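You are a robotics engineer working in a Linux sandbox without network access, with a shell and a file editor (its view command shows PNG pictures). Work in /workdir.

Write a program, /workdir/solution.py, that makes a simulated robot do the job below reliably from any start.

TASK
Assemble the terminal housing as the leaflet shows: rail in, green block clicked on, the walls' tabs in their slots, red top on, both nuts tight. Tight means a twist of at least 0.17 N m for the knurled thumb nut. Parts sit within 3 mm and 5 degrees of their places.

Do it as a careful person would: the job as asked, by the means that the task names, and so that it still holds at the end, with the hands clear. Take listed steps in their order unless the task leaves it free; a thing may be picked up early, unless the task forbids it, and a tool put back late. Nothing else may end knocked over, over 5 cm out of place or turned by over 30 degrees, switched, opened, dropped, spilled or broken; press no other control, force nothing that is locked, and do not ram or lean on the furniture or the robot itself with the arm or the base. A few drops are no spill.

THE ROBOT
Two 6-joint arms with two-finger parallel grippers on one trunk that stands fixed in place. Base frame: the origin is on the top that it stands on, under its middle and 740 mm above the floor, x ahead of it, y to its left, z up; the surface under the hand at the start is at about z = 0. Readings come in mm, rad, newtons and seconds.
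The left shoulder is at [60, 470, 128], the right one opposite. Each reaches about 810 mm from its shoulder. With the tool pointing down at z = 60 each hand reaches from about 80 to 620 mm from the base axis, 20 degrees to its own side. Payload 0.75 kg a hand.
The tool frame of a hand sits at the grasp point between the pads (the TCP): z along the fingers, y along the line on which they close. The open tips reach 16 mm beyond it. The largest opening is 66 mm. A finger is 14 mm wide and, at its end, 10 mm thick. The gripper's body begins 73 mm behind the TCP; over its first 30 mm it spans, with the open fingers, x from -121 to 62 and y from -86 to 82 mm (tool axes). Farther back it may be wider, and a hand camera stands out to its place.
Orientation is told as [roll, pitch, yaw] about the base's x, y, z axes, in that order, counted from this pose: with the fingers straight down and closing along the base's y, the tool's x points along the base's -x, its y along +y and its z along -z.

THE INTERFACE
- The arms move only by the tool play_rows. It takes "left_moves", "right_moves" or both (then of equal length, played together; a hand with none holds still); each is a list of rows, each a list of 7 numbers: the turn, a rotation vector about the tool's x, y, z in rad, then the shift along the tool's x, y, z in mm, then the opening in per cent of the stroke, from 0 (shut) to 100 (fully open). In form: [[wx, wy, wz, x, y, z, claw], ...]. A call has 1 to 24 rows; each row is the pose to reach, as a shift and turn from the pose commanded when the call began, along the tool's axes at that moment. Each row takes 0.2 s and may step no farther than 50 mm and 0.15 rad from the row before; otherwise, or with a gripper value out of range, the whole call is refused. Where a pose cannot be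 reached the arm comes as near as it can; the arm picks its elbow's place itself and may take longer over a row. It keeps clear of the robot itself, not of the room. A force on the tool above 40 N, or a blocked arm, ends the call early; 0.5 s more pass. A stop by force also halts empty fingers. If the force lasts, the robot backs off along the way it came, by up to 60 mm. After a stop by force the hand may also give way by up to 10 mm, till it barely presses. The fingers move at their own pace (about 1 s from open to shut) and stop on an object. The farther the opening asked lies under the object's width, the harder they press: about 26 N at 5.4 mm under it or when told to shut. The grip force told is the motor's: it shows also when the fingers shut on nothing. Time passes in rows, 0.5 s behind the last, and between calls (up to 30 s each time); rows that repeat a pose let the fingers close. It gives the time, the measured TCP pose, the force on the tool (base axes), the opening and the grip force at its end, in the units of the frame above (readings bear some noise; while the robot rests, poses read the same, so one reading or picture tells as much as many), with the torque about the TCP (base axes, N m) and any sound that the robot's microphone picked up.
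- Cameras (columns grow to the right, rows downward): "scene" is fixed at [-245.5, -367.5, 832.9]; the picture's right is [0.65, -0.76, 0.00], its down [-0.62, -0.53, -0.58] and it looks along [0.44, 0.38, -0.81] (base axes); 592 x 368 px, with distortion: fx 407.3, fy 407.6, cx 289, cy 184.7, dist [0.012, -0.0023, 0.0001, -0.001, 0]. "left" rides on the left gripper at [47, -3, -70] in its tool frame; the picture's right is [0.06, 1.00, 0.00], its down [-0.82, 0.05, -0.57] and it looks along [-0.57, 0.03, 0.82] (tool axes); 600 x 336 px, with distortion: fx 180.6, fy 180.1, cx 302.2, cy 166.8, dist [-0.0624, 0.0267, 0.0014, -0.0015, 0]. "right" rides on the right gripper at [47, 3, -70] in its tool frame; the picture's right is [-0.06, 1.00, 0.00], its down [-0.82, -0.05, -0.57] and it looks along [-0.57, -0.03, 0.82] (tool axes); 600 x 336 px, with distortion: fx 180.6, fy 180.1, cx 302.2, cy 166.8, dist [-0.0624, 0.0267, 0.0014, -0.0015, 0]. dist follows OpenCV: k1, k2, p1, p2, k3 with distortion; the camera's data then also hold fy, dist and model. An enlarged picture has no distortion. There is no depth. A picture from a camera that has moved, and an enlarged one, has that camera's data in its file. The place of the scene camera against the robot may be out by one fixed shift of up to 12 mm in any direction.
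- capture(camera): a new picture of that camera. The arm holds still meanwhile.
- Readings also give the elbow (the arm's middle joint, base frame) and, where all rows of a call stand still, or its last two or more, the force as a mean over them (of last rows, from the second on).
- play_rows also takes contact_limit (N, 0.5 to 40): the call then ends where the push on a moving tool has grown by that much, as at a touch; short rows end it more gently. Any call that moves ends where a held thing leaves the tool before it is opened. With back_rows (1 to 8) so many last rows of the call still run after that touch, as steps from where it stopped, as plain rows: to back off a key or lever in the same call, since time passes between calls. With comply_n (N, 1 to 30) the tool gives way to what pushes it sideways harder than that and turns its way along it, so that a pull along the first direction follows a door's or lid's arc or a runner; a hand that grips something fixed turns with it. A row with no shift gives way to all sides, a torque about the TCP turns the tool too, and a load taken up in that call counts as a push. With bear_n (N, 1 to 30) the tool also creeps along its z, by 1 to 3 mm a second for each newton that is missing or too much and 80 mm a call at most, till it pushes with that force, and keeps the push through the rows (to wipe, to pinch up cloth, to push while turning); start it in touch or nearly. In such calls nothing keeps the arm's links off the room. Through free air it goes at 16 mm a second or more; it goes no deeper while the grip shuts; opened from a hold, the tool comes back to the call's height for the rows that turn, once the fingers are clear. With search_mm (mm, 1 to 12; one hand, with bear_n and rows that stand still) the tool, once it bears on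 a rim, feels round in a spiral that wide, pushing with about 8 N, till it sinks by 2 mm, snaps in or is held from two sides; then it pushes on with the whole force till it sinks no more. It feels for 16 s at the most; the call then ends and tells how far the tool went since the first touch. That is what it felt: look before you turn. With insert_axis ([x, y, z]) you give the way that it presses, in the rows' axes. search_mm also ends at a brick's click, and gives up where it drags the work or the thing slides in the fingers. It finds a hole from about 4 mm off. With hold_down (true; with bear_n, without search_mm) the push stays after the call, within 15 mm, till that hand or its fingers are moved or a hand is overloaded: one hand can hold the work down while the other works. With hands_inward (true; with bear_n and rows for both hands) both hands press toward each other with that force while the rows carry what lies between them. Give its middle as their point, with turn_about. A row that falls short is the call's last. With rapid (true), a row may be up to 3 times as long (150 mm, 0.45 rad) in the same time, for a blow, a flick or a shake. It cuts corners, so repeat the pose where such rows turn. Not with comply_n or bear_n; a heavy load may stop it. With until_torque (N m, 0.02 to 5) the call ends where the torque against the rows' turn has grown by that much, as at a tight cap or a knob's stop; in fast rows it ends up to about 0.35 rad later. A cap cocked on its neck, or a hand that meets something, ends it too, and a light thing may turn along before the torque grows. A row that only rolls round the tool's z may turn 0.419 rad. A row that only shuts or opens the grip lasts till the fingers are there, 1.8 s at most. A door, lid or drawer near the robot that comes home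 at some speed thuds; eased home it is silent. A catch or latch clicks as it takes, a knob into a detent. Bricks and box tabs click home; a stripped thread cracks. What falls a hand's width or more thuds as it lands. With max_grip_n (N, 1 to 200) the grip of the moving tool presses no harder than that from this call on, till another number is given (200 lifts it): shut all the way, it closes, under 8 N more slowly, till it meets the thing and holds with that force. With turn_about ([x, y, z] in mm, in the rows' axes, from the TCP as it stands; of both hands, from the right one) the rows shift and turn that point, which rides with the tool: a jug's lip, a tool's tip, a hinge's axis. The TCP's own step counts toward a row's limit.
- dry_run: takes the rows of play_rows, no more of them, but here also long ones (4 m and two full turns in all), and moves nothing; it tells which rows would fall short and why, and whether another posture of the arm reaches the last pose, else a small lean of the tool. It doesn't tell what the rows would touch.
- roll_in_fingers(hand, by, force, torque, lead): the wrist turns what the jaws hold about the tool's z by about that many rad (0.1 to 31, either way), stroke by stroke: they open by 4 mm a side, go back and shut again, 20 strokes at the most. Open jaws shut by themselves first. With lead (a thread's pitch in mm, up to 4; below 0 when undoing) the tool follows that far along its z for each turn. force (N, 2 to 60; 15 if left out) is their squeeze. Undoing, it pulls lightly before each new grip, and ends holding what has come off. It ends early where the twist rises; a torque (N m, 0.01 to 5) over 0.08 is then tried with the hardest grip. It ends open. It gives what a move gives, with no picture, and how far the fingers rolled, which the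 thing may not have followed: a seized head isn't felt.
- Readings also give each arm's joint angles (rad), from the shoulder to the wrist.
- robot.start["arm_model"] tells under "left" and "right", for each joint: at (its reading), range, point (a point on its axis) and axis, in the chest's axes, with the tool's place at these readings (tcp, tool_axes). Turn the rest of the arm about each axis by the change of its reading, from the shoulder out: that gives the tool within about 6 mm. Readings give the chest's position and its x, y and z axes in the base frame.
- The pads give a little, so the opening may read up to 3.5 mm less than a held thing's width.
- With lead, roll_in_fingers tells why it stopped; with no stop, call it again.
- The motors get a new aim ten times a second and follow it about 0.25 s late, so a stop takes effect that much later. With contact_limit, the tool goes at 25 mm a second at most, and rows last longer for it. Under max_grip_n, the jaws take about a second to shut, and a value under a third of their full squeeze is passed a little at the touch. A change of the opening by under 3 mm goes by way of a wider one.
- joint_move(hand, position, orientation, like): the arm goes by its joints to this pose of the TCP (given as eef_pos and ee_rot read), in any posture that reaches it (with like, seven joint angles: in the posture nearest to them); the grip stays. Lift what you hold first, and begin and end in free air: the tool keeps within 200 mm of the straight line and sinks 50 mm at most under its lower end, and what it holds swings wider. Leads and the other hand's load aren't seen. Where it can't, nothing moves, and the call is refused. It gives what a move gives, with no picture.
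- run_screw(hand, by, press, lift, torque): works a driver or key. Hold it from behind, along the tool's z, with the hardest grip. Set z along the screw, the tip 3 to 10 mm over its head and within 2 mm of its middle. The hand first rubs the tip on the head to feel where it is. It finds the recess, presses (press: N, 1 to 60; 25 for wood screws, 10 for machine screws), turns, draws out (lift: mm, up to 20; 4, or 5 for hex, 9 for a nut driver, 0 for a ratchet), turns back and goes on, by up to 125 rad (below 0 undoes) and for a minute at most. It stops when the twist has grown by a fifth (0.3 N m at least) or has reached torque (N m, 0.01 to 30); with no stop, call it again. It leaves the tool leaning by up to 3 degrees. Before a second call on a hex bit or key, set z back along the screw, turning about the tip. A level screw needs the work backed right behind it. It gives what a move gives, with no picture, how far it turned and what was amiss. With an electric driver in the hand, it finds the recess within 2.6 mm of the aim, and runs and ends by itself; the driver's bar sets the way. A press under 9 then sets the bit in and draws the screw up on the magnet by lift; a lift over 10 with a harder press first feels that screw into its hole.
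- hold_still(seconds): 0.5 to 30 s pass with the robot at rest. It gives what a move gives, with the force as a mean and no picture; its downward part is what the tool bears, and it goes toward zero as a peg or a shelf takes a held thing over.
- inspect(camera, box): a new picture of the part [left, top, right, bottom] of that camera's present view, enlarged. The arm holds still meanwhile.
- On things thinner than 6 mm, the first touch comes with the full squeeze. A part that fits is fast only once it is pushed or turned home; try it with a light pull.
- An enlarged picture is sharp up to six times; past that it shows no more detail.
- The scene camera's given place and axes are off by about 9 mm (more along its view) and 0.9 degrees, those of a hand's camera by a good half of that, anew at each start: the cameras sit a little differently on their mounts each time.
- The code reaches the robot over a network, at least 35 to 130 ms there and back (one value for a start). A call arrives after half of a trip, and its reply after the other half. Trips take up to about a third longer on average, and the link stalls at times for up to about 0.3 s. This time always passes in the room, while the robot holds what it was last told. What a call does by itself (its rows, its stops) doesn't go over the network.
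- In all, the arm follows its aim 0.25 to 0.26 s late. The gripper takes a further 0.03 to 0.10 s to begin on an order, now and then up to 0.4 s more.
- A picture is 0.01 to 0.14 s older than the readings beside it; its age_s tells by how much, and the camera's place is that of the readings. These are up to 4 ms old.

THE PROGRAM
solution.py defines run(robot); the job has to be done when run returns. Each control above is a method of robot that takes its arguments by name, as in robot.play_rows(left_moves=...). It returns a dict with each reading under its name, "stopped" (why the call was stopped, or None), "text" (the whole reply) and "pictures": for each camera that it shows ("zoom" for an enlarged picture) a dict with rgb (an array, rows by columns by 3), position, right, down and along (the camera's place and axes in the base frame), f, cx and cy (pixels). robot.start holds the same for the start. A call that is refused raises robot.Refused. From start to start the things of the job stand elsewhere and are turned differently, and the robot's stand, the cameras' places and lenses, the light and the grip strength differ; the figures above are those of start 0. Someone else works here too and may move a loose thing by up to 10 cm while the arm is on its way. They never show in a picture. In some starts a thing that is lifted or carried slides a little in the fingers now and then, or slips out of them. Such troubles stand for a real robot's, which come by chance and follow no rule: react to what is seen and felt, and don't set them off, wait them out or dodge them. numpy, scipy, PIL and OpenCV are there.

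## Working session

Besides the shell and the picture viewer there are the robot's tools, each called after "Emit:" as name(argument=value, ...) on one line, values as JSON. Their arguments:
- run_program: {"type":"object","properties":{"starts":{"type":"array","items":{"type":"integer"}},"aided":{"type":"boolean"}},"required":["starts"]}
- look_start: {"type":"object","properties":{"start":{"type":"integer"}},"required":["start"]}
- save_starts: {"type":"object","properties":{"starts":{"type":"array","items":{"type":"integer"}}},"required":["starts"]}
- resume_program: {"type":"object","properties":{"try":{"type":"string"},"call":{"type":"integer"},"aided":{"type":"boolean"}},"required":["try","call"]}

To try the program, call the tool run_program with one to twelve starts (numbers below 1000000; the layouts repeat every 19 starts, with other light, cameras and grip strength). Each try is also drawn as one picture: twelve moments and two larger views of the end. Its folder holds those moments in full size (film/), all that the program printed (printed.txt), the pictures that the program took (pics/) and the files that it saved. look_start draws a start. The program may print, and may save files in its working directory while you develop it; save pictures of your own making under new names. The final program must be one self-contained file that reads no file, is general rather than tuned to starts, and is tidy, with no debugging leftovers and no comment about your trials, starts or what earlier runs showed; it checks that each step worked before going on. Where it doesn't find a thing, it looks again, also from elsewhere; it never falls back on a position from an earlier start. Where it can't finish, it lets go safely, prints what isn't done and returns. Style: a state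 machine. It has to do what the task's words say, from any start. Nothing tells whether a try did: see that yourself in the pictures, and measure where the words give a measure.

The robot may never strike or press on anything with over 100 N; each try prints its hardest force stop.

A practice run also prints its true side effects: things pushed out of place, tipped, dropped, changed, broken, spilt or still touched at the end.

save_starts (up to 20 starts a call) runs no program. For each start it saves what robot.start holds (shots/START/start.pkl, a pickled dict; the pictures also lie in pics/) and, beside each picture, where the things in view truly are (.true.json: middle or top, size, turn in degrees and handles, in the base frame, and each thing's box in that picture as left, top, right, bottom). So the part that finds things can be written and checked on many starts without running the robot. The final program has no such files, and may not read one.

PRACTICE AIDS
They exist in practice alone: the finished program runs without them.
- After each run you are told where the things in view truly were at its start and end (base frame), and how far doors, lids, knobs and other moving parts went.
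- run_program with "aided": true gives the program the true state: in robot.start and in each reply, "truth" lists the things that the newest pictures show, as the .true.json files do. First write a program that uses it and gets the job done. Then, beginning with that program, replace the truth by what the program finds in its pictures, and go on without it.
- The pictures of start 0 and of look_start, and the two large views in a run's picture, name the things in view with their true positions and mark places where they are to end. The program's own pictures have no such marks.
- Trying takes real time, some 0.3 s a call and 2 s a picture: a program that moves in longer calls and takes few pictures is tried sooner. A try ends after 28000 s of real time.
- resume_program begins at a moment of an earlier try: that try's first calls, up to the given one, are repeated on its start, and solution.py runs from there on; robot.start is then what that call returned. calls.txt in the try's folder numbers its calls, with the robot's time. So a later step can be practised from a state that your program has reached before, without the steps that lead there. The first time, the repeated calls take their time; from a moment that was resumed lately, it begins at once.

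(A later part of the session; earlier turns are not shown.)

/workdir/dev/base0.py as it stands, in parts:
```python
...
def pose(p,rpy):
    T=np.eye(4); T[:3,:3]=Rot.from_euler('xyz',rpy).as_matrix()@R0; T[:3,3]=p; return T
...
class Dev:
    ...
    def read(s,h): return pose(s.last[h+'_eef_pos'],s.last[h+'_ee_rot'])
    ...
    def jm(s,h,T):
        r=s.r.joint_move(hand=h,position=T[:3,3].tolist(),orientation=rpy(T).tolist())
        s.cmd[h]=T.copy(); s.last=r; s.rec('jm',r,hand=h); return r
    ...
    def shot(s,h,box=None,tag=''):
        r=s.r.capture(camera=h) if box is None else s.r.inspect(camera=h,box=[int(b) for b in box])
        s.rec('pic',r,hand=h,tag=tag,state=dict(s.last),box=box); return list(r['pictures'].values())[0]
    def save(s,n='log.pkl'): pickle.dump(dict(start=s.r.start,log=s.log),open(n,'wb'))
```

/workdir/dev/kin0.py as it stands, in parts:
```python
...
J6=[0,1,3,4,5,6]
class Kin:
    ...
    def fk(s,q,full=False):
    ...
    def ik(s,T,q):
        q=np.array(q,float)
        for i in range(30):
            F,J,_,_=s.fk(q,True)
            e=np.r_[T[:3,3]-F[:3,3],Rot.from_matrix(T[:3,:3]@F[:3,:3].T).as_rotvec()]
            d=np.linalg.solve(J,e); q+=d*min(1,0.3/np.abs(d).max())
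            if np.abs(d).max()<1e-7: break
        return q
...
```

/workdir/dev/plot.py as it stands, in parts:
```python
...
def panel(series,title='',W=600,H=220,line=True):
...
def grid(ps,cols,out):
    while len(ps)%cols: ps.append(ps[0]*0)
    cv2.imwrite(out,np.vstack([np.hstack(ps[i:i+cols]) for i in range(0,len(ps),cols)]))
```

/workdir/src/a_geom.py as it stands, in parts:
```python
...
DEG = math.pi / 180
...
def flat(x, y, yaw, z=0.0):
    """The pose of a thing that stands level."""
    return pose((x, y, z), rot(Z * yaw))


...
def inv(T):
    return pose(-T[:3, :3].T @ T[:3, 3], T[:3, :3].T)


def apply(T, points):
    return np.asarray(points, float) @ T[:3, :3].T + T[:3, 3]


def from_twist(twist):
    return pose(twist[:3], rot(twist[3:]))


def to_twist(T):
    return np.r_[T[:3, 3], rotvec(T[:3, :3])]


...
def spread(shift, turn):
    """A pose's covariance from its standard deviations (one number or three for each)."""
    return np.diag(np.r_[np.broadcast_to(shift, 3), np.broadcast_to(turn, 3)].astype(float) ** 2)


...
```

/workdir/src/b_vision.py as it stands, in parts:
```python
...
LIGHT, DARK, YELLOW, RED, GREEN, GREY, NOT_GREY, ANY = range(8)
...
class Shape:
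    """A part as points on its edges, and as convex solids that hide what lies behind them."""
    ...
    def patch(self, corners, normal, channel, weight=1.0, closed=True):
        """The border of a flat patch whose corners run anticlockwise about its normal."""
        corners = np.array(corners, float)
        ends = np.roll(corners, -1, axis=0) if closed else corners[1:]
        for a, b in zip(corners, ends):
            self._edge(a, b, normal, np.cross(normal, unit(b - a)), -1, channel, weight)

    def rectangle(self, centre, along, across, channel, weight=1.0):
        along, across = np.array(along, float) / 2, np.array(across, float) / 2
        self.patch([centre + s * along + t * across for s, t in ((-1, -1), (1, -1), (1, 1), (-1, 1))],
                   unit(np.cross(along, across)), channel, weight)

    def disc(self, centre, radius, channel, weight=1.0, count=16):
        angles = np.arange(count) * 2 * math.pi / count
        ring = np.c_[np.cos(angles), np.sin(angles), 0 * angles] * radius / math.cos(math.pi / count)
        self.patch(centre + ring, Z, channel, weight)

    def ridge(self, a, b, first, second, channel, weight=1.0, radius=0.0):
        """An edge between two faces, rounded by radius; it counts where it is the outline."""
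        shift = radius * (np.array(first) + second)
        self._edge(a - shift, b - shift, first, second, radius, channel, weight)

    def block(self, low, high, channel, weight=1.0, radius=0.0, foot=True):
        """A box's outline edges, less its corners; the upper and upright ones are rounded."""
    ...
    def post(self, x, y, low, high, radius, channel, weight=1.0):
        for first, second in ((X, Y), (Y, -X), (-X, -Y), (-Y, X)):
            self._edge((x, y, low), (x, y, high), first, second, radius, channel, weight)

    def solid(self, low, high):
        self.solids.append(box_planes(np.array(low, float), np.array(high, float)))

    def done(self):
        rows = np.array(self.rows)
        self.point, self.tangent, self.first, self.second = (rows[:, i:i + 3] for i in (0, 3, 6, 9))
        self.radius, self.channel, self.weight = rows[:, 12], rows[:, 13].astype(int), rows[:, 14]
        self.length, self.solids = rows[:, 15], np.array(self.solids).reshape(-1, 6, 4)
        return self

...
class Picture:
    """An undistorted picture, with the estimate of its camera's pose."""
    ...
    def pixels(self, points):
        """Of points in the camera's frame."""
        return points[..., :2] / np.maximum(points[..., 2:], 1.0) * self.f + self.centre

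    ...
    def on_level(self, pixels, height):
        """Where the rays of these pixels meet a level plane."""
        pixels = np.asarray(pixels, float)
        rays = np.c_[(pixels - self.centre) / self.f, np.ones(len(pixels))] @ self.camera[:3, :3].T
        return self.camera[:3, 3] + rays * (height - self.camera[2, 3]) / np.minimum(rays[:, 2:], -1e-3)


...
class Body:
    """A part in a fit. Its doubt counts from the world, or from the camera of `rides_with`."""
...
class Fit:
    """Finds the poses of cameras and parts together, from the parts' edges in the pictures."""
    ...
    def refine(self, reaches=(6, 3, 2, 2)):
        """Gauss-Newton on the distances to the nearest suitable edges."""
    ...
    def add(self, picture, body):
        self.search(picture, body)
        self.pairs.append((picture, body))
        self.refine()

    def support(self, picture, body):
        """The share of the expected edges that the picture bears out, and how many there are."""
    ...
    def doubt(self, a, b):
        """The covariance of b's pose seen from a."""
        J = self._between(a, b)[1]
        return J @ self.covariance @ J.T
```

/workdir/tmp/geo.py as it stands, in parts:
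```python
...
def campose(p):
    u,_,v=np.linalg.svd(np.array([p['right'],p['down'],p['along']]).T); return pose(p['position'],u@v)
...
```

Emit:
run_program(starts=[0,1,4], aided=true)

```text
start 0: the program ran to its end; ended at 268 s after 243 calls; force stops 0; side effects: none; picture: runs/007_start0/film.png
truly, at the start (base frame, mm): slotted housing base middle [231.0, -5.0, 40.0], turned -88.0 degrees; top hat rail middle [231.0, -355.0, 10.0], turned 180.0 degrees; bent housing wall middle [242.0, 253.0, 32.0], turned -73.0 degrees; bent housing wall middle [340.0, 225.0, 32.0], turned 96.0 degrees; housing top middle [318.0, -222.0, 15.0], turned 178.0 degrees; terminal block middle [371.0, -60.0, 16.0], turned -147.0 degrees; knurled thumb nut middle [66.0, -220.0, 8.0], turned -99.0 degrees; knurled thumb nut middle [315.0, -141.0, 8.0], turned -92.0 degrees; housing leaflet middle [595.0, -59.0, 133.0], turned -93.0 degrees
truly, at the end (base frame, mm): slotted housing base middle [231.0, -5.0, 40.0], turned -88.0 degrees; top hat rail middle [231.0, -355.0, 10.0], turned 180.0 degrees; bent housing wall middle [242.0, 253.0, 32.0], turned -73.0 degrees; bent housing wall middle [340.0, 225.0, 32.0], turned 96.0 degrees; housing top middle [318.0, -222.0, 15.0], turned 178.0 degrees; terminal block middle [371.0, -60.0, 16.0], turned -147.0 degrees; knurled thumb nut middle [66.0, -220.0, 8.0], turned -99.0 degrees; knurled thumb nut middle [315.0, -141.0, 8.0], turned -92.0 degrees

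start 1: the program ran to its end; ended at 260 s after 243 calls; force stops 0; side effects: none; picture: runs/007_start1/film.png
truly, at the start (base frame, mm): slotted housing base middle [203.0, 6.0, 40.0], turned -70.0 degrees; top hat rail middle [333.0, -182.0, 10.0], turned -118.0 degrees; bent housing wall middle [233.0, 267.0, 32.0], turned -121.0 degrees; bent housing wall middle [429.0, 321.0, 32.0], turned 30.0 degrees; housing top middle [150.0, -238.0, 15.0], turned 28.0 degrees; terminal block middle [389.0, 107.0, 16.0], turned -94.0 degrees; knurled thumb nut middle [426.0, -214.0, 8.0], turned -136.0 degrees; knurled thumb nut middle [326.0, 89.0, 8.0], turned -66.0 degrees; housing leaflet middle [571.0, 27.0, 133.0], turned -94.0 degrees
truly, at the end (base frame, mm): slotted housing base middle [203.0, 6.0, 40.0], turned -70.0 degrees; top hat rail middle [333.0, -182.0, 10.0], turned -118.0 degrees; bent housing wall middle [233.0, 267.0, 32.0], turned -121.0 degrees; bent housing wall middle [429.0, 321.0, 32.0], turned 30.0 degrees; housing top middle [150.0, -238.0, 15.0], turned 28.0 degrees; terminal block middle [389.0, 107.0, 16.0], turned -94.0 degrees; knurled thumb nut middle [426.0, -214.0, 8.0], turned -136.0 degrees; knurled thumb nut middle [326.0, 89.0, 8.0], turned -66.0 degrees

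start 4: the program ran to its end; ended at 254 s after 243 calls; force stops 0; side effects: none; picture: runs/007_start4/film.png
truly, at the start (base frame, mm): slotted housing base middle [249.0, -13.0, 40.0], turned -74.0 degrees; top hat rail middle [288.0, -228.0, 10.0], turned -75.0 degrees; bent housing wall middle [226.0, 210.0, 32.0], turned -105.0 degrees; bent housing wall middle [397.0, 232.0, 32.0], turned -21.0 degrees; housing top middle [108.0, -309.0, 15.0], turned -126.0 degrees; terminal block middle [97.0, 170.0, 16.0], turned -158.0 degrees; knurled thumb nut middle [307.0, 139.0, 8.0], turned 62.0 degrees; knurled thumb nut middle [60.0, -94.0, 8.0], turned 123.0 degrees; housing leaflet middle [568.0, -130.0, 133.0], turned -87.0 degrees
truly, at the end (base frame, mm): slotted housing base middle [249.0, -13.0, 40.0], turned -74.0 degrees; top hat rail middle [288.0, -228.0, 10.0], turned -75.0 degrees; bent housing wall middle [226.0, 210.0, 32.0], turned -105.0 degrees; bent housing wall middle [397.0, 232.0, 32.0], turned -21.0 degrees; housing top middle [108.0, -309.0, 15.0], turned -126.0 degrees; terminal block middle [97.0, 170.0, 16.0], turned -158.0 degrees; knurled thumb nut middle [307.0, 139.0, 8.0], turned 62.0 degrees; knurled thumb nut middle [60.0, -94.0, 8.0], turned 123.0 degrees
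```

```bash
ls /workdir/runs
```

```text
002_start1
003_start0
004_start0
005_start0
006_start0
007_start0
007_start1
007_start4
```

```bash
cd /workdir; cat > src/c_parts.py <<'E'
# --------------------------------------------------------------------------- the parts
# A part's frame lies under its middle, with x along its length and z up.

DECK = 16.0           # height of the base's upper face
STUD_X, STUD_TOP = 55.0, 80.0


def base_shape():
    shape = Shape()
    shape.block((-87, -57, 0), (87, 57, DECK), YELLOW, 0.5, radius=1.0, foot=False)
    for i in (-1, 1):
        for j in (-1, 1):
            shape.rectangle((40 * i, 44 * j, DECK), 17.3 * X, 2.8 * Y, DARK)
            shape.rectangle((74 * i, 15 * j, DECK), 2.8 * X, 17.3 * Y, DARK)
        shape.post(STUD_X * i, 0, DECK + 3, STUD_TOP - 2, 3.0, GREY)
        shape.solid((STUD_X * i - 2.2, -2.2, DECK), (STUD_X * i + 2.2, 2.2, STUD_TOP))
    return shape.done()


def rail_shape():
    shape = Shape()
    for j in (-1, 1):
        shape.patch([(68 * j, 12.1 * j, 15), (68 * j, 17.5 * j, 15), (-68 * j, 17.5 * j, 15), (-68 * j, 12.1 * j, 15)],
                    Z, GREY, closed=False)
        shape.ridge((-68, 12.1 * j, 15), (68, 12.1 * j, 15), Z, -j * Y, ANY, 0.3)
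        shape.patch([(68 * j, -11 * j, 1.5), (68 * j, 11 * j, 1.5)], Z, GREY, closed=False)
        shape.disc((STUD_X * j, 0, 1.5), 3.8, NOT_GREY, 2.0)
        shape.solid((-68, 12.1 * j, 13.5), (68, 17.5 * j, 15))
        shape.solid((-68, 12.1 * j, 0), (68, 13.5 * j, 15))
        for i in (-1, 1):
            shape.rectangle((23.2 * i, 15 * j, 19), 2.4 * X, 4 * Y, ANY, 0.5)
    shape.solid((-68, -12, 0), (68, 12, 1.5))
    return shape.done()


def block_shape():
    shape = Shape()
    shape.block((-20, -21.9, 4), (20, 21.9, 30.5), GREEN, radius=0.5, foot=False)
    shape.rectangle((0, 0, 30.5), 39.3 * X, 6 * Y, GREY)
    for i in range(-2, 3):
        for j in (-1, 1):
            shape.disc((8 * i, 12 * j, 30.7), 2.1, LIGHT, 0.5, count=8)
    return shape.done()


def wall_shape():
    """The long plate lies at y = -21; the two bent ends point towards +y."""
    shape = Shape()
    shape.patch([(x, y, 63) for x, y in ((-75, -22.1), (75, -22.1), (75, 22.1), (72.8, 22.1), (72.8, -19.9),
                                         (-72.8, -19.9), (-72.8, 22.1), (-75, 22.1))], Z, GREY)
    shape.patch([(x, -22, z) for x, z in ((-8.7, 25.7), (-2, 25.7), (9.1, 35.6), (-2, 45.5), (-8.7, 45.5),
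                                          (2.4, 35.6))], -Y, DARK)
    shape.solid((-75, -22, 8), (75, -20, 63))
    for y, face in ((-22, -Y), (-20, Y)):
        for low, high in ((-73, -49), (-31, 31), (49, 73)):
            shape.ridge((low, y, 8), (high, y, 8), face, -Z, ANY, 0.3)
        for k in range(5):
            for j in (-1, 1):
                shape.ridge((28 + 8 * k + 1.5 * j, y, 24), (28 + 8 * k + 1.5 * j, y, 48), face, -j * X, ANY, 0.2)
    for i in (-1, 1):
        shape.solid((75 * i, -22, 8), (73 * i, 22, 63))
        shape.solid((32 * i, -22, 0), (48 * i, -20, 8))
        shape.solid((75 * i, 0, 0), (73 * i, 16, 8))
        shape.ridge((75 * i, -22, 9), (75 * i, -22, 62), i * X, -Y, ANY, 0.4)
        for x, face in ((75 * i, i * X), (73 * i, -i * X)):
            shape.ridge((x, 22, 9), (x, 22, 62), face, Y, ANY, 0.4)
            shape.ridge((x, -20, 8), (x, -1, 8), face, -Z, ANY, 0.3)
    return shape.done()


def top_shape():
    shape = Shape()
    shape.block((-78.45, -48.45, 0), (78.45, 48.45, 10), RED, 0.7, radius=1.0, foot=False)
    shape.rectangle((0, 0, 30), 35.8 * X, 15.5 * Y, GREY)
    shape.solid((-18, -7.7, 10), (18, 7.7, 30))
    for i in (-1, 1):
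        shape.disc((STUD_X * i, 0, 10), 3.65, ANY, 1.5)
        shape.patch([(17.9 * i, 7.7 * i, 11.5), (17.9 * i, 15.9 * i, 11.5), (-17.9 * i, 15.9 * i, 11.5),
                     (-17.9 * i, 7.7 * i, 11.5)], Z, GREY, closed=False)
    return shape.done()


def nut_shape():
    shape = Shape()
    shape.disc((0, 0, 15), 11.6, GREY, count=48)
    shape.disc((0, 0, 15), 3.2, ANY, count=24)
    shape.solid((-8, -8, 4), (8, 8, 15))
    return shape.done()


SHAPES = {"base": base_shape(), "rail": rail_shape(), "block": block_shape(), "wall": wall_shape(),
          "top": top_shape(), "nut": nut_shape()}
E
cat >> tmp/geo.py <<'E'
exec(open('src/c_parts.py').read())
E
cat > tmp/c1.py <<'E'
exec(open('tmp/geo.py').read())
from base0 import pose as rpose
from kin0 import *
out={}
for run in ('007_start0','007_start1','007_start4'):
    L=pickle.load(open(f'runs/{run}/log.pkl','rb')); t=[t for t in L['start']['truth'] if 'base' in t['name']][0]
    B=flat(*t['centre'][:2],t['yaw']*DEG); D=[]
    for i,e in enumerate(L['log']):
        if e['kind']!='pic': continue
        p=e['reply']['pictures']['zoom']; h=e['hand']
        pic=Picture(p,campose(p),spread(7,3*DEG)); b=Body(SHAPES['base'],B,spread(1e-3,1e-5)); F=Fit([pic],[b]); F.add(pic,b); F.refine((3,2,2))
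        st=e['state']; sup=F.support(pic,b)
        D.append(dict(h=h,tag=e['tag'],cam=pic.camera,cov=F.doubt(None,pic),given=campose(p),read=rpose(st[h+'_eef_pos'],st[h+'_ee_rot']),q=np.array(st[h+'_joint angles'])[J6],cmd=e['cmd'][h],s=L['log'][i-1].get('s'),sup=sup,force=st[h+'_wrist_force'],torque=st[h+'_wrist_torque']))
    print(run,[round(d['sup'][0],2) for d in D if d['tag']=='cal'])
    out[run]=dict(D=D,B=B,model=L['start']['arm_model'],chest=L['start']['chest position'])
pickle.dump(out,open('tmp/cal.pkl','wb'))
E
time python3 tmp/c1.py
cat > tmp/c2.py <<'E'
exec(open('tmp/geo.py').read())
from kin0 import *; from plot import *
out=pickle.load(open('tmp/cal.pkl','rb')); ps=[]
for run,o in out.items():
    K=Kin(o['model']['left'],np.array(o['chest'])); D=[d for d in o['D'] if d['tag']=='step']
    Xc=inv(D[0]['read'])@D[0]['given']; n=np.arange(len(D))
    qc=np.array([K.ik(d['cmd'],d['q']) for d in D]); qv=np.array([K.ik(d['cam']@inv(Xc),d['q']) for d in D]); qr=np.array([K.ik(d['read'],d['q']) for d in D]); q=np.array([d['q'] for d in D]); qg=np.array([K.ik(d['given']@inv(Xc),d['q']) for d in D])
    if run=='007_start4': continue
    for j in (0,1,2,4):
        ps.append(panel([(n,(a-qc)[:,j]-(a-qc)[:,j].mean()) for a in (qv,q,qr,qg)],f'{run} j{j} vision blue, q red, read green, given orange',W=750,H=200))
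grid(ps,2,'tmp/a.png')
E
python3 tmp/c2.py
```

```text
007_start0 [0.92, 1.0, 0.99, 1.0, 1.0, 0.99, 1.0, 0.99, 1.0, 0.99, 1.0, 1.0, 0.99, 1.0, 0.99, 0.99, 1.0, 1.0, 1.0, 1.0, 1.0, 0.99, 1.0, 0.99, 1.0, 1.0, 0.9, 1.0, 1.0, 0.98, 1.0, 0.96, 0.98, 0.99, 0.98, 0.99, 1.0, 0.91, 1.0, 0.96, 1.0, 1.0, 1.0, 0.99]
007_start1 [1.0, 0.99, 0.99, 0.99, 0.99, 0.97, 0.94, 0.98, 0.99, 1.0, 1.0, 0.99, 0.99, 0.99, 0.98, 0.99, 0.91, 0.99, 1.0, 0.99, 1.0, 0.99, 0.95, 0.99, 1.0, 0.99, 0.99, 1.0, 1.0, 0.99, 0.99, 0.97, 0.94, 0.99, 0.99, 0.98, 1.0, 0.99, 0.99, 1.0, 0.98, 1.0, 0.99, 0.96]
007_start4 [0.99, 0.98, 1.0, 0.99, 0.99, 1.0, 0.99, 0.99, 0.99, 0.99, 0.99, 0.98, 0.99, 0.99, 1.0, 0.98, 1.0, 0.99, 0.98, 0.99, 0.97, 0.94, 1.0, 1.0, 1.0, 0.99, 1.0, 0.98, 1.0, 1.0, 1.0, 1.0, 0.98, 0.93, 1.0, 1.0, 1.0, 1.0, 1.0, 1.0, 1.0, 1.0, 0.96, 0.96]
real	1m13.504s
user	2m17.445s
sys	0m3.363s
```

View /workdir/tmp/a.png

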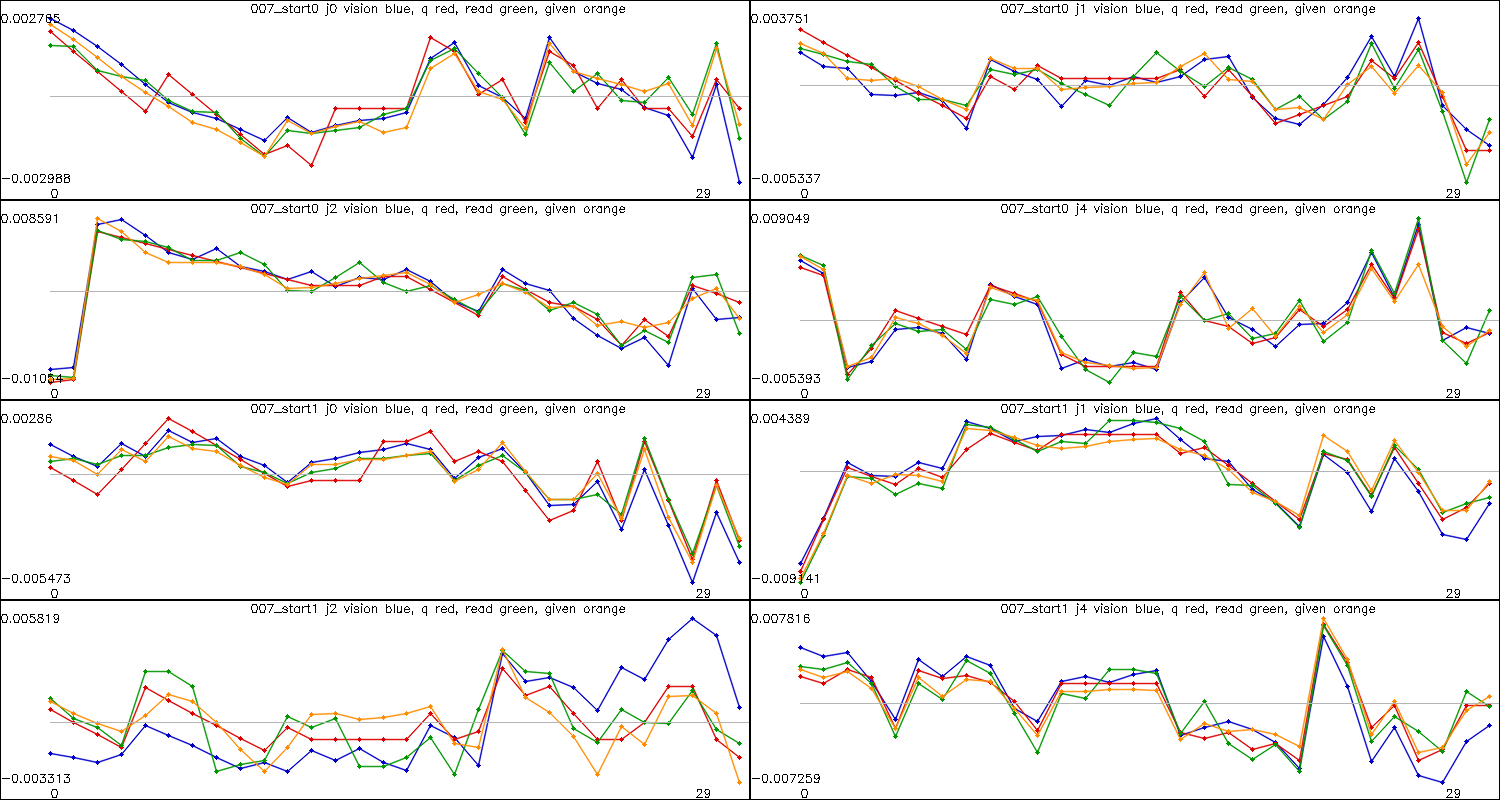

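```bash
cd /workdir; cat > tmp/c3.py <<'E'
exec(open('tmp/geo.py').read())
from kin0 import *; from plot import *
from scipy.optimize import least_squares
out=pickle.load(open('tmp/cal.pkl','rb')); ps=[]
def torques(K,q):
    T,J,P,A=K.fk(q,True); g=np.array([0,0,-9.81e-3])
    ms=[(2,(P[1]+P[2])/2,0.8),(3,(P[2]+P[4])/2,0.75),(6,apply(T,[-10,0,-110]),0.9)]
    return np.array([sum(A[j]@np.cross(c-P[j],m*g) for k,c,m in ms if k>j) for j in range(6)])
for run,o in out.items():
  for h in ('left','right'):
    K=Kin(o['model'][h],np.array(o['chest'])); D=[d for d in o['D'] if d['tag']=='cal' and d['h']==h]
    Xc=from_twist(np.mean([to_twist(inv(d['read'])@d['given']) for d in D],0))
    for d in D: d['qr']=K.ik(d['given']@inv(Xc),d['q']); d['tau']=torques(K,d['qr']); d['W']=np.linalg.cholesky(np.linalg.inv(d['cov']*4+spread(.3,.001))).T
    def res(x,mode,raw=False):
        R=[]
        for d in D:
            q=d['qr']+x[:6]+(x[18:24]*d['tau'] if mode&1 else 0)+(x[24:30]*d['s'] if mode&2 else 0)+(x[30:36]*np.sign(d['tau']) if mode&4 else 0)
            C=from_twist(x[12:18]*([1,1,1,1,1,1] if mode&8 else [1,1,0,0,0,1]))@K.fk(q)@Xc@from_twist(x[6:12]); e=to_twist(inv(d['cam'])@C); R.append(e if raw else d['W']@e)
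        if raw: return np.array(R)
        return np.r_[np.concatenate(R),x[:6]/.05,x[6:9]/4,x[9:12]/.012,x[12:15]/1,x[15:18]/.006,x[18:]/.05]
    print(run,h,'X',to_twist(Xc)[:3])
    for mode in (0,1,3,7,15):
        r=least_squares(res,np.zeros(36),args=(mode,),x_scale=np.r_[[.01]*6,[1]*3,[.01]*3,[1]*3,[.01]*21]); e=res(r.x,mode,True)
        print(' ',mode,round(r.cost),e.std(0)*[1,1,1,57,57,57])
        if mode in(1,7): print('     off',r.x[:6]*57.3,'mount',r.x[6:12]*[1,1,1,57,57,57],'\n     flex',r.x[18:24]*57.3,'back',r.x[24:30]*57.3,'sign',r.x[30:]*57.3)
    A=np.array([np.r_[K.ik(d['cmd'],d['q'])-d['qr']] for d in D]); 
    for j in range(6):
        M=np.array([[1,d['s'][j],d['tau'][j]] for d in D]); c=np.linalg.lstsq(M,A[:,j],rcond=1e-3)[0]; print('   j',j,c*1000,round((A[:,j]-M@c).std()*1000,1),M[:,2].min().round(1),M[:,2].max().round(1))
E
time python3 tmp/c3.py
```

```text
007_start0 left X [ 47.071  -2.625 -69.427]
  0 14 [0.698 0.923 0.531 0.167 0.129 0.062]
  1 13 [0.672 0.904 0.509 0.164 0.124 0.061]
     off [ 1.467  0.248 -0.422 -3.509 -0.794  1.07 ] mount [-1.615 -1.071 -5.862 -0.324 -0.156 -0.136] 
     flex [ 0.    -0.004  0.023 -0.005  0.073  0.028] back [0. 0. 0. 0. 0. 0.] sign [0. 0. 0. 0. 0. 0.]
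  3 13 [0.66  0.9   0.52  0.163 0.121 0.061]
  7 13 [0.661 0.902 0.522 0.164 0.121 0.062]
     off [ 1.479  0.138 -0.233 -3.517 -0.788  1.069] mount [-1.593 -1.049 -5.863 -0.322 -0.16  -0.14 ] 
     flex [-0.    -0.004  0.026 -0.032  0.081 -0.182] back [-0.    -0.008 -0.004  0.007  0.001  0.005] sign [ 0.     0.138 -0.233  0.002 -0.002  0.008]
  15 11 [0.882 1.097 0.567 0.198 0.144 0.082]
   j 0 [-0.196  5.134  0.   ] 3.4 0.0 0.0
   j 1 [-0.013  9.69  -2.074] 3.0 1.3 8.3
   j 2 [-4.443  4.22  -3.481] 3.3 3.4 4.1
   j 3 [ 1.109  1.937 -2.692] 3.1 -0.6 0.2
   j 4 [ 0.967  3.535 -0.515] 3.9 -0.2 0.4
   j 5 [  0.358   4.772 -22.681] 5.6 -0.1 0.0
007_start0 right X [ 47.195   2.674 -70.151]
  0 19 [0.566 0.682 0.419 0.15  0.102 0.088]
  1 18 [0.589 0.692 0.414 0.154 0.102 0.092]
     off [ 0.468 -0.199  0.58   1.395 -2.396 -0.22 ] mount [ 0.362  4.283  9.737 -0.023 -0.002 -0.027] 
     flex [-0.     0.007 -0.081  0.053  0.156 -0.194] back [0. 0. 0. 0. 0. 0.] sign [0. 0. 0. 0. 0. 0.]
  3 18 [0.57  0.681 0.451 0.146 0.097 0.088]
  7 17 [0.572 0.682 0.449 0.146 0.099 0.087]
     off [ 0.478 -0.094  0.236  1.386 -2.408 -0.216] mount [ 0.332  4.349  9.637 -0.008  0.003 -0.022] 
     flex [-0.     0.009 -0.052 -0.017  0.11   0.183] back [ 0.004 -0.007 -0.014 -0.011 -0.002 -0.008] sign [ 0.    -0.094  0.236 -0.    -0.007 -0.015]
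  15 14 [0.649 0.628 0.397 0.102 0.107 0.085]
   j 0 [1.927 4.374 0.   ] 1.8 0.0 0.0
   j 1 [-12.816  11.099  -0.785] 3.3 3.5 8.6
   j 2 [-1.572  9.458 -2.576] 5.6 3.5 4.1
   j 3 [ -0.292   2.697 -10.84 ] 2.3 -0.4 0.4
   j 4 [ 0.821  1.824 -3.168] 3.6 -0.2 0.4
   j 5 [ 3.118  4.716 12.753] 2.5 -0.0 0.0
007_start1 left X [ 47.734  -2.649 -69.334]
  0 18 [0.936 0.474 0.479 0.114 0.152 0.112]
  1 18 [0.915 0.465 0.466 0.116 0.148 0.108]
     off [ 0.534  0.298 -0.271 -0.616 -0.531  0.176] mount [-3.983  0.825  8.194 -0.271 -0.269 -0.084] 
     flex [ 0.    -0.001 -0.02  -0.089  0.081  0.119] back [0. 0. 0. 0. 0. 0.] sign [0. 0. 0. 0. 0. 0.]
  3 17 [0.9   0.474 0.468 0.112 0.146 0.106]
  7 15 [0.884 0.444 0.462 0.105 0.147 0.111]
     off [ 0.561  0.189 -0.218 -0.631 -0.522  0.197] mount [-3.913  0.776  8.372 -0.265 -0.265 -0.085] 
     flex [-0.    -0.01   0.009 -0.306  0.053  0.979] back [-0.003  0.008  0.001 -0.004 -0.006 -0.016] sign [-0.     0.189 -0.218  0.043  0.001 -0.027]
  15 11 [1.061 0.505 0.396 0.084 0.146 0.106]
   j 0 [2.671 4.39  0.   ] 3.7 0.0 0.0
   j 1 [ 0.048 10.948 -2.669] 4.9 1.1 7.8
   j 2 [14.412  9.012 -6.433] 7.2 3.4 4.3
   j 3 [ 0.128  4.149 -8.156] 2.3 -0.5 0.2
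   j 4 [ -0.765   2.462 -10.07 ] 4.6 -0.1 0.6
   j 5 [   3.866    3.056 -158.819] 4.1 -0.0 0.0
007_start1 right X [ 47.371   2.803 -70.346]
  0 19 [0.781 1.145 0.939 0.239 0.115 0.101]
  1 18 [0.777 1.147 0.958 0.237 0.118 0.095]
     off [-0.316 -0.184  0.252  0.852 -0.415 -3.296] mount [-1.781 -2.673 -8.717 -0.132  0.626  0.263] 
     flex [ 0.     0.013  0.041 -0.014  0.003 -0.415] back [0. 0. 0. 0. 0. 0.] sign [0. 0. 0. 0. 0. 0.]
  3 18 [0.779 1.151 0.951 0.236 0.118 0.094]
  7 17 [0.771 1.128 0.923 0.233 0.119 0.089]
     off [-0.292 -0.079  0.124  0.837 -0.443 -3.287] mount [-1.831 -2.568 -8.815 -0.124  0.633  0.27 ] 
     flex [-0.     0.011  0.044 -0.105  0.069 -0.438] back [-0.005  0.    -0.015  0.011 -0.001 -0.01 ] sign [-0.    -0.079  0.124  0.022 -0.026  0.011]
  15 10 [0.695 1.152 0.845 0.197 0.108 0.08 ]
   j 0 [2.189 3.193 0.   ] 2.3 0.0 0.0
   j 1 [ 2.805  9.122 -2.526] 5.6 1.1 8.7
   j 2 [-4.459  7.951 -3.255] 8.4 3.3 4.3
   j 3 [ 0.684  1.821 -9.754] 1.6 -0.5 0.1
   j 4 [  2.287   1.892 -10.123] 4.8 -0.3 0.5
   j 5 [  2.292   5.497 -34.248] 3.0 -0.1 0.1
007_start4 left X [ 47.658  -2.946 -69.015]
  0 36 [0.661 0.783 0.485 0.115 0.119 0.076]
  1 33 [0.637 0.692 0.513 0.12  0.11  0.072]
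     off [ 1.822  0.097 -0.414  0.58  -4.729  0.161] mount [ 3.201  1.673 -1.564 -0.707 -0.098 -0.176] 
     flex [ 0.    -0.011  0.113 -0.006 -0.33   0.455] back [0. 0. 0. 0. 0. 0.] sign [0. 0. 0. 0. 0. 0.]
  3 31 [0.627 0.693 0.546 0.115 0.113 0.068]
  7 31 [0.627 0.694 0.545 0.115 0.113 0.068]
     off [ 1.804  0.006 -0.205  0.585 -4.758  0.146] mount [ 3.143  1.568 -1.417 -0.716 -0.093 -0.17 ] 
     flex [ 0.    -0.009  0.134  0.033 -0.325  0.169] back [ 0.003  0.008 -0.014 -0.01  -0.02  -0.027] sign [-0.     0.006 -0.205  0.002 -0.001  0.001]
  15 30 [0.665 0.803 0.503 0.128 0.114 0.063]
   j 0 [-1.096  4.222  0.   ] 2.3 0.0 0.0
   j 1 [-1.086 10.089 -2.853] 3.3 2.4 8.2
   j 2 [-11.613   5.841   1.331] 5.7 3.2 4.2
   j 3 [ 0.336  2.877 -3.442] 3.2 -0.6 0.3
   j 4 [-1.368  2.598 -4.085] 3.6 -0.3 0.5
   j 5 [  -2.054    4.56  -110.267] 3.4 -0.0 0.0
007_start4 right X [ 47.364   2.97  -70.144]
  0 12 [1.141 0.622 0.467 0.093 0.196 0.128]
  1 11 [1.15  0.582 0.449 0.088 0.195 0.135]
     off [ 0.055 -0.357  0.204 -0.152 -0.636 -1.699] mount [-1.059  2.957 13.325 -0.189  0.252  0.089] 
     flex [-0.     0.011  0.036 -0.05  -0.033 -0.68 ] back [0. 0. 0. 0. 0. 0.] sign [0. 0. 0. 0. 0. 0.]
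  3 11 [1.153 0.6   0.443 0.09  0.197 0.134]
  7 11 [1.155 0.601 0.444 0.091 0.197 0.133]
     off [ 0.06  -0.169  0.101 -0.153 -0.634 -1.692] mount [-1.08   2.948 13.361 -0.181  0.252  0.09 ] 
     flex [-0.     0.009  0.034 -0.012 -0.008 -0.666] back [-0.003 -0.01  -0.003  0.003  0.001 -0.001] sign [-0.    -0.169  0.101 -0.01  -0.006  0.007]
  15 10 [1.099 0.655 0.475 0.106 0.19  0.119]
   j 0 [-2.7    4.248  0.   ] 1.5 0.0 0.0
   j 1 [-6.957 11.437 -2.178] 1.8 4.1 8.6
   j 2 [ 34.732   7.987 -10.968] 4.6 3.3 4.0
   j 3 [  0.672   2.417 -13.189] 2.5 -0.5 0.4
   j 4 [-2.501  3.787 10.632] 3.9 -0.3 0.3
   j 5 [ -0.919   5.293 -33.641] 2.5 -0.0 0.1
real	1m49.886s
user	1m49.738s
sys	0m0.179s
```

```bash
cd /workdir; cat > solution.py <<'E'
import sys; sys.path.insert(0,'/workdir/dev')
from base0 import *; from kin0 import *
def run(robot):
    d=Dev(robot); h='left'
    K=Kin(robot.start['arm_model'][h],np.array(robot.start['chest position']))
    d.jm('right',pose([250,-480,250],[0,0,0]))
    T=pose([250,50,150],[0,0,0]); d.jm(h,T); q0=K.ik(T,aik(T,h))
    def go(q,tag,**k): d.go(h,K.fk(q),**k); d.log[-1]['tag']=tag
    for j in (0,2,4):
        e=np.eye(6)[j]
        go(q0-e*.04,'x')
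        for i in range(30): go(q0+e*.002*i,f'step{j}')
    for i in range(12):
        go(q0-.03,'x'); go(q0,'repeat')
    for i in range(12):
        go(q0-.03,'x'); go(q0,'repeat slow',step=2,hold=2)
    for i in range(12):
        go(q0+.03,'x'); go(q0,'repeat slow neg',step=2,hold=2)
    for i in range(12):
        go(q0-.03+i*.001,'x'); go(q0+i*.001,'shifted slow',step=2,hold=2)
    d.save()
E
cat > tmp/p2.py <<'E'
import sys; sys.path.insert(0,'dev')
from base0 import *; from kin0 import *; from plot import *
L=pickle.load(open(sys.argv[1]+'/log.pkl','rb'))
K=Kin(L['start']['arm_model']['left'],np.array(L['start']['chest position'])); G={}
for e in L['log']:
    if e.get('tag','x')=='x': continue
    r=e['reply']; q=np.array(r['left_joint angles'])[J6]; q=(q+K.ik(pose(r['left_eef_pos'],r['left_ee_rot']),q))/2
    G.setdefault(e['tag'],[]).append((q-K.ik(e['cmd']['left'],q))*1000)
grid([panel([(np.arange(len(v)),np.array(v)[:,j]) for j in range(6)],t+' (blue red green orange purple teal)',W=750,H=250) for t,v in G.items()],2,'tmp/a.png')
E
```

```text
(no output)
```

Emit:
run_program(starts=[0], aided=true)

```text
start 0: the program ran to its end; ended at 300 s after 191 calls; force stops 0; side effects: none; picture: runs/008_start0/film.png
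truly, at the start (base frame, mm): slotted housing base middle [231.0, -5.0, 40.0], turned -88.0 degrees; top hat rail middle [231.0, -355.0, 10.0], turned 180.0 degrees; bent housing wall middle [242.0, 253.0, 32.0], turned -73.0 degrees; bent housing wall middle [340.0, 225.0, 32.0], turned 96.0 degrees; housing top middle [318.0, -222.0, 15.0], turned 178.0 degrees; terminal block middle [371.0, -60.0, 16.0], turned -147.0 degrees; knurled thumb nut middle [66.0, -220.0, 8.0], turned -99.0 degrees; knurled thumb nut middle [315.0, -141.0, 8.0], turned -92.0 degrees; housing leaflet middle [595.0, -59.0, 133.0], turned -93.0 degrees
truly, at the end (base frame, mm): slotted housing base middle [231.0, -5.0, 40.0], turned -88.0 degrees; top hat rail middle [231.0, -355.0, 10.0], turned 180.0 degrees; bent housing wall middle [242.0, 253.0, 32.0], turned -73.0 degrees; bent housing wall middle [340.0, 225.0, 32.0], turned 96.0 degrees; housing top middle [318.0, -222.0, 15.0], turned 178.0 degrees; terminal block middle [371.0, -60.0, 16.0], turned -147.0 degrees; knurled thumb nut middle [66.0, -220.0, 8.0], turned -99.0 degrees; knurled thumb nut middle [315.0, -141.0, 8.0], turned -92.0 degrees; housing leaflet middle [595.0, -59.0, 133.0], turned -93.0 degrees
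```

```bash
cd /workdir; python3 tmp/p2.py runs/008_start0
```

```text
(no output)
```

View /workdir/tmp/a.png

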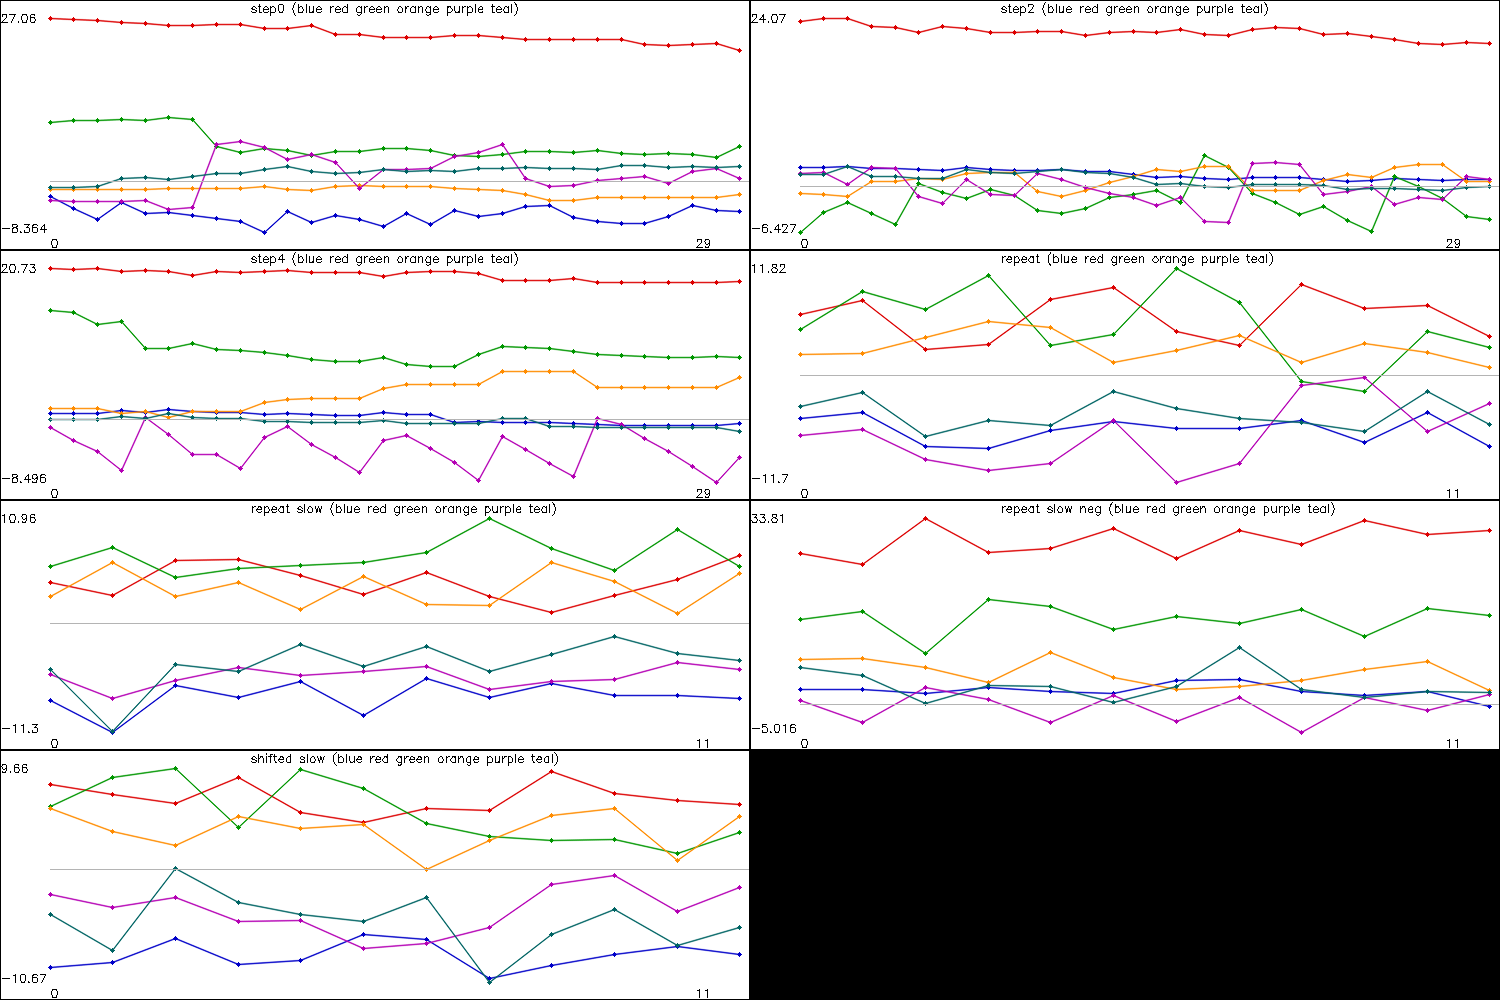

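```bash
cd /workdir; cat > tmp/p3.py <<'E'
import sys; sys.path.insert(0,'dev')
from base0 import *; from kin0 import *; from plot import *
np.set_printoptions(precision=2,suppress=True,linewidth=200)
L=pickle.load(open(sys.argv[1]+'/log.pkl','rb')); G={}
for e in L['log']:
    if e.get('tag','x')=='x': continue
    r=e['reply']; T=pose(r['left_eef_pos'],r['left_ee_rot']); C=e['cmd']['left']
    a=np.arctan2(T[1,3]-470,T[0,3]-60); R=Rot.from_euler('z',-a).as_matrix()
    G.setdefault(e['tag'],[]).append(np.r_[R@(T[:3,3]-C[:3,3]),R@Rot.from_matrix(T[:3,:3]@C[:3,:3].T).as_rotvec()*1000])
for t,v in G.items(): v=np.array(v); print(t,v.mean(0),v.std(0),np.diff(v,axis=0).std(0))
print(np.array(G['step4'])[:14])
E
python3 tmp/p3.py runs/008_start0
```

```text
step0 [ -1.34   2.98 -13.01   1.95  31.42   6.83] [0.45 0.59 1.26 0.67 3.1  1.8 ] [0.38 0.67 0.25 0.59 2.12 1.68]
step2 [ 0.7  -0.99 -9.43 -1.03 19.99 -0.9 ] [0.43 0.36 0.76 1.7  2.14 0.67] [0.52 0.25 0.75 1.49 2.18 0.64]
step4 [ -1.25  -0.77 -11.77  -3.81  25.34   0.12] [0.72 0.28 0.88 2.13 3.76 0.7 ] [0.64 0.16 0.22 0.86 3.04 0.4 ]
repeat [ 0.07  2.16 -4.48 -3.21  5.22  2.16] [0.5  0.72 1.11 1.61 2.81 1.07] [0.81 1.16 1.67 2.06 5.   1.7 ]
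repeat slow [-0.58  2.83 -4.04 -3.86  5.8   3.99] [0.46 0.49 0.66 1.9  2.42 1.63] [0.69 0.75 0.87 3.29 3.3  2.15]
repeat slow neg [ -3.36  -2.32 -18.21  -5.97  44.79   1.79] [0.52 0.67 0.87 2.15 3.54 2.17] [0.79 0.82 1.06 2.91 5.63 3.2 ]
shifted slow [-0.43  3.08 -4.58 -3.71  8.    3.71] [0.73 0.54 0.88 1.76 3.92 1.96] [0.95 0.79 0.79 2.86 4.46 3.  ]
[[ -3.11  -0.57 -14.1   -1.84  34.84  -0.25]
 [ -2.71  -0.57 -13.9   -1.84  32.84  -0.24]
 [ -2.18  -0.52 -13.7   -1.83  30.84  -0.24]
 [ -1.69  -0.56 -13.4   -0.42  27.1   -0.2 ]
 [ -2.14  -0.5  -12.31  -1.09  30.89  -0.29]
 [ -1.65  -0.55 -12.21   0.73  28.07  -0.26]
 [ -1.25  -0.55 -12.11  -1.    24.66  -0.25]
 [ -1.03  -0.46 -12.02  -1.08  24.89  -0.28]
 [ -0.63  -0.46 -11.93  -1.08  22.89  -0.28]
 [ -1.39  -0.6  -11.83  -2.68  27.09  -0.38]
 [ -1.61  -0.76 -11.74  -3.27  28.65  -0.45]
 [ -1.21  -0.76 -11.65  -3.68  25.74  -0.43]
 [ -0.77  -0.66 -11.56  -3.67  23.74  -0.42]
 [ -0.37  -0.66 -11.57  -3.67  21.74  -0.42]]
```

```bash
cd /workdir; cat > tmp/g3.py <<'E'
exec(open('tmp/geo.py').read())
import json
from PIL import Image
from scipy.optimize import least_squares
def sp(n):
    p=json.load(open(f'runs/003_start0/pics/{n:03d}_zoom.json')); p['rgb']=np.array(Image.open(f'runs/003_start0/pics/{n:03d}_zoom.png').convert('RGB')); return p
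# correct scene camera with base + top
c=campose(sp(9)); pts=[];rays=[]
for n,k,T in ((9,'base',flat(231,-5,-88*DEG)),(12,'top',flat(318,-222,-2*DEG)),(10,'wall',flat(242,253,-73*DEG)),(13,'rail',flat(231,-355,0))):
    pic=Picture(sp(n),c,spread([12,12,30],1*DEG) if n==9 else spread([4,4,10],.3*DEG)); b=Body(SHAPES[k],T,spread([.4,.4,.01],[1e-5,1e-5,.007])); F=Fit([pic],[b]); F.add(pic,b); F.refine(); print(k,F.support(pic,b),to_twist(inv(campose(sp(9)))@pic.camera))
    if n==9: c=pic.camera
L=flat(595,-59,-93*DEG)
pic=Picture(sp(4),inv(L)@c,None); print(pic.on_level([[48,132],[400,352],[500,238]],0))
pic=Picture(sp(3),inv(L)@c,None); print(pic.on_level([[149,17]],265))
# mast
obs={'foot':[(0,237,258),(1,355,222),(6,217,281),(7,337,264),(10,272,245),(11,313,278),(14,188,246),(17,243,262),(16,181,228)],
 'knee':[(0,70,110),(7,508,62),(3,483-1184+1184-0,0)][:2]+[(5,1642-1184,480-368),(2,1612-1184,103),(18,1348-1184,828-736),(13,36,402-368),(12,1657-1184,182)],
 'head':[(5,1640-1184,420-368),(2,1607-1184,66),(18,1355-1184,778-736),(12,1672-1184,112),(4,950-592,650-368),(15,1300-1184,608-368),(8,1406-1184,828-736)]}
for k,v in obs.items():
    def res(P):
        r=[]
        for s,u,w in v:
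            p=pickle.load(open(f'shots/{s}/start.pkl','rb'))['pictures']['scene']; r+=list(Picture(p,None,None).pixels(apply(inv(campose(p)),P))-[u,w])
        return r
    r=least_squares(res,[0,0,300.],loss='soft_l1'); print(k,r.x,np.round(r.fun))
p=pickle.load(open('shots/17/start.pkl','rb'))['pictures']['scene']
ims=[]
for s,b in ((6,(330,20,470,170)),(7,(110,20,250,170)),(0,(230,0,370,150))):
    im=pickle.load(open(f'shots/{s}/start.pkl','rb'))['pictures']['scene']['rgb'][b[1]:b[3],b[0]:b[2],::-1]
    ims.append(cv2.resize((255*(im/255.)**.5).astype(np.uint8),None,fx=3,fy=3,interpolation=cv2.INTER_CUBIC))
cv2.imwrite('tmp/a.png',np.hstack(ims))
E
python3 tmp/g3.py
cat > solution.py <<'E'
import sys; sys.path.insert(0,'/workdir/dev')
from base0 import *; from kin0 import *
def run(robot):
    d=Dev(robot)
    d.jm('right',pose([250,-480,250],[0,0,0]))
    d.jm('left',pose([250,80,200],[0,0,np.pi/2]))
    T=np.eye(4); T[:3,:3]=np.array([[0,0,1],[1,0,0],[0,1,0]]).T; T[:3,3]=[250,-170,200]
    q=aik(T,'right'); print(q)
    d.jm('right',T)
    for yaw,op in ((np.pi/2,100),(np.pi/2,30),(0,100)):
        d.go('left',pose([250,80,200],[0,0,yaw]),op,hold=3)
        d.shot('right',[0,0,600,336]); d.shot('right',[200,20,400,132])
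    d.save()
E
```

```text
base (0.9845873794837864, 286) [-10.192  -1.562 -21.736   0.022   0.01    0.006]
top (0.9846294651948418, 155) [-10.632  -2.967 -22.205   0.021   0.01    0.008]
wall (1.0, 183) [-10.668  -3.351 -19.964   0.02    0.01    0.009]
rail (1.0, 144) [ -9.436  -2.871 -21.839   0.021   0.009   0.006]
[[-214.629  -88.693    0.   ]
 [ 209.733  -92.264   -0.   ]
 [ 209.183   99.773   -0.   ]]
[[-208.877   56.623  265.   ]]
foot [  0.827   8.429 -17.47 ] [ -2. -12. -11.  -1. -11.  10.   7.  -0.   3.   3.  -3.  -2.   1.  -3.  11.   0.  -3.   5.]
knee [-155.394   -2.969  551.473] [ -0. -11.  -1.   1.   1.  -5.   5.   4.  -6.   1.  24.   6.   6. -17.]
head [-124.67     6.445  667.241] [  1.  -1.   7.   6. -10.   4.  -8.  -4. -10.  -2.  -2.   6.   1.   3.]
```

Emit:
run_program(starts=[1], aided=true)

```text
start 1: the program ran to its end; ended at 16 s after 12 calls; force stops 0; side effects: none; picture: runs/009_start1/film.png
truly, at the start (base frame, mm): slotted housing base middle [203.0, 6.0, 40.0], turned -70.0 degrees; top hat rail middle [333.0, -182.0, 10.0], turned -118.0 degrees; bent housing wall middle [233.0, 267.0, 32.0], turned -121.0 degrees; bent housing wall middle [429.0, 321.0, 32.0], turned 30.0 degrees; housing top middle [150.0, -238.0, 15.0], turned 28.0 degrees; terminal block middle [389.0, 107.0, 16.0], turned -94.0 degrees; knurled thumb nut middle [426.0, -214.0, 8.0], turned -136.0 degrees; knurled thumb nut middle [326.0, 89.0, 8.0], turned -66.0 degrees; housing leaflet middle [571.0, 27.0, 133.0], turned -94.0 degrees
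truly, at the end (base frame, mm): slotted housing base middle [203.0, 6.0, 40.0], turned -70.0 degrees; top hat rail middle [333.0, -182.0, 10.0], turned -118.0 degrees; bent housing wall middle [233.0, 267.0, 32.0], turned -121.0 degrees; bent housing wall middle [429.0, 321.0, 32.0], turned 30.0 degrees; housing top middle [150.0, -238.0, 15.0], turned 28.0 degrees; terminal block middle [389.0, 107.0, 16.0], turned -94.0 degrees; knurled thumb nut middle [426.0, -214.0, 8.0], turned -136.0 degrees; knurled thumb nut middle [326.0, 89.0, 8.0], turned -66.0 degrees; housing leaflet middle [571.0, 27.0, 133.0], turned -94.0 degrees
[ 0.48571357 -0.11250682  2.57101569  1.95942345  1.27169301  0.62379581]
solution.py:9: UserWarning: Gimbal lock detected. Setting third angle to zero since it is not possible to uniquely determine all angles.
  d.jm('right',T)
```

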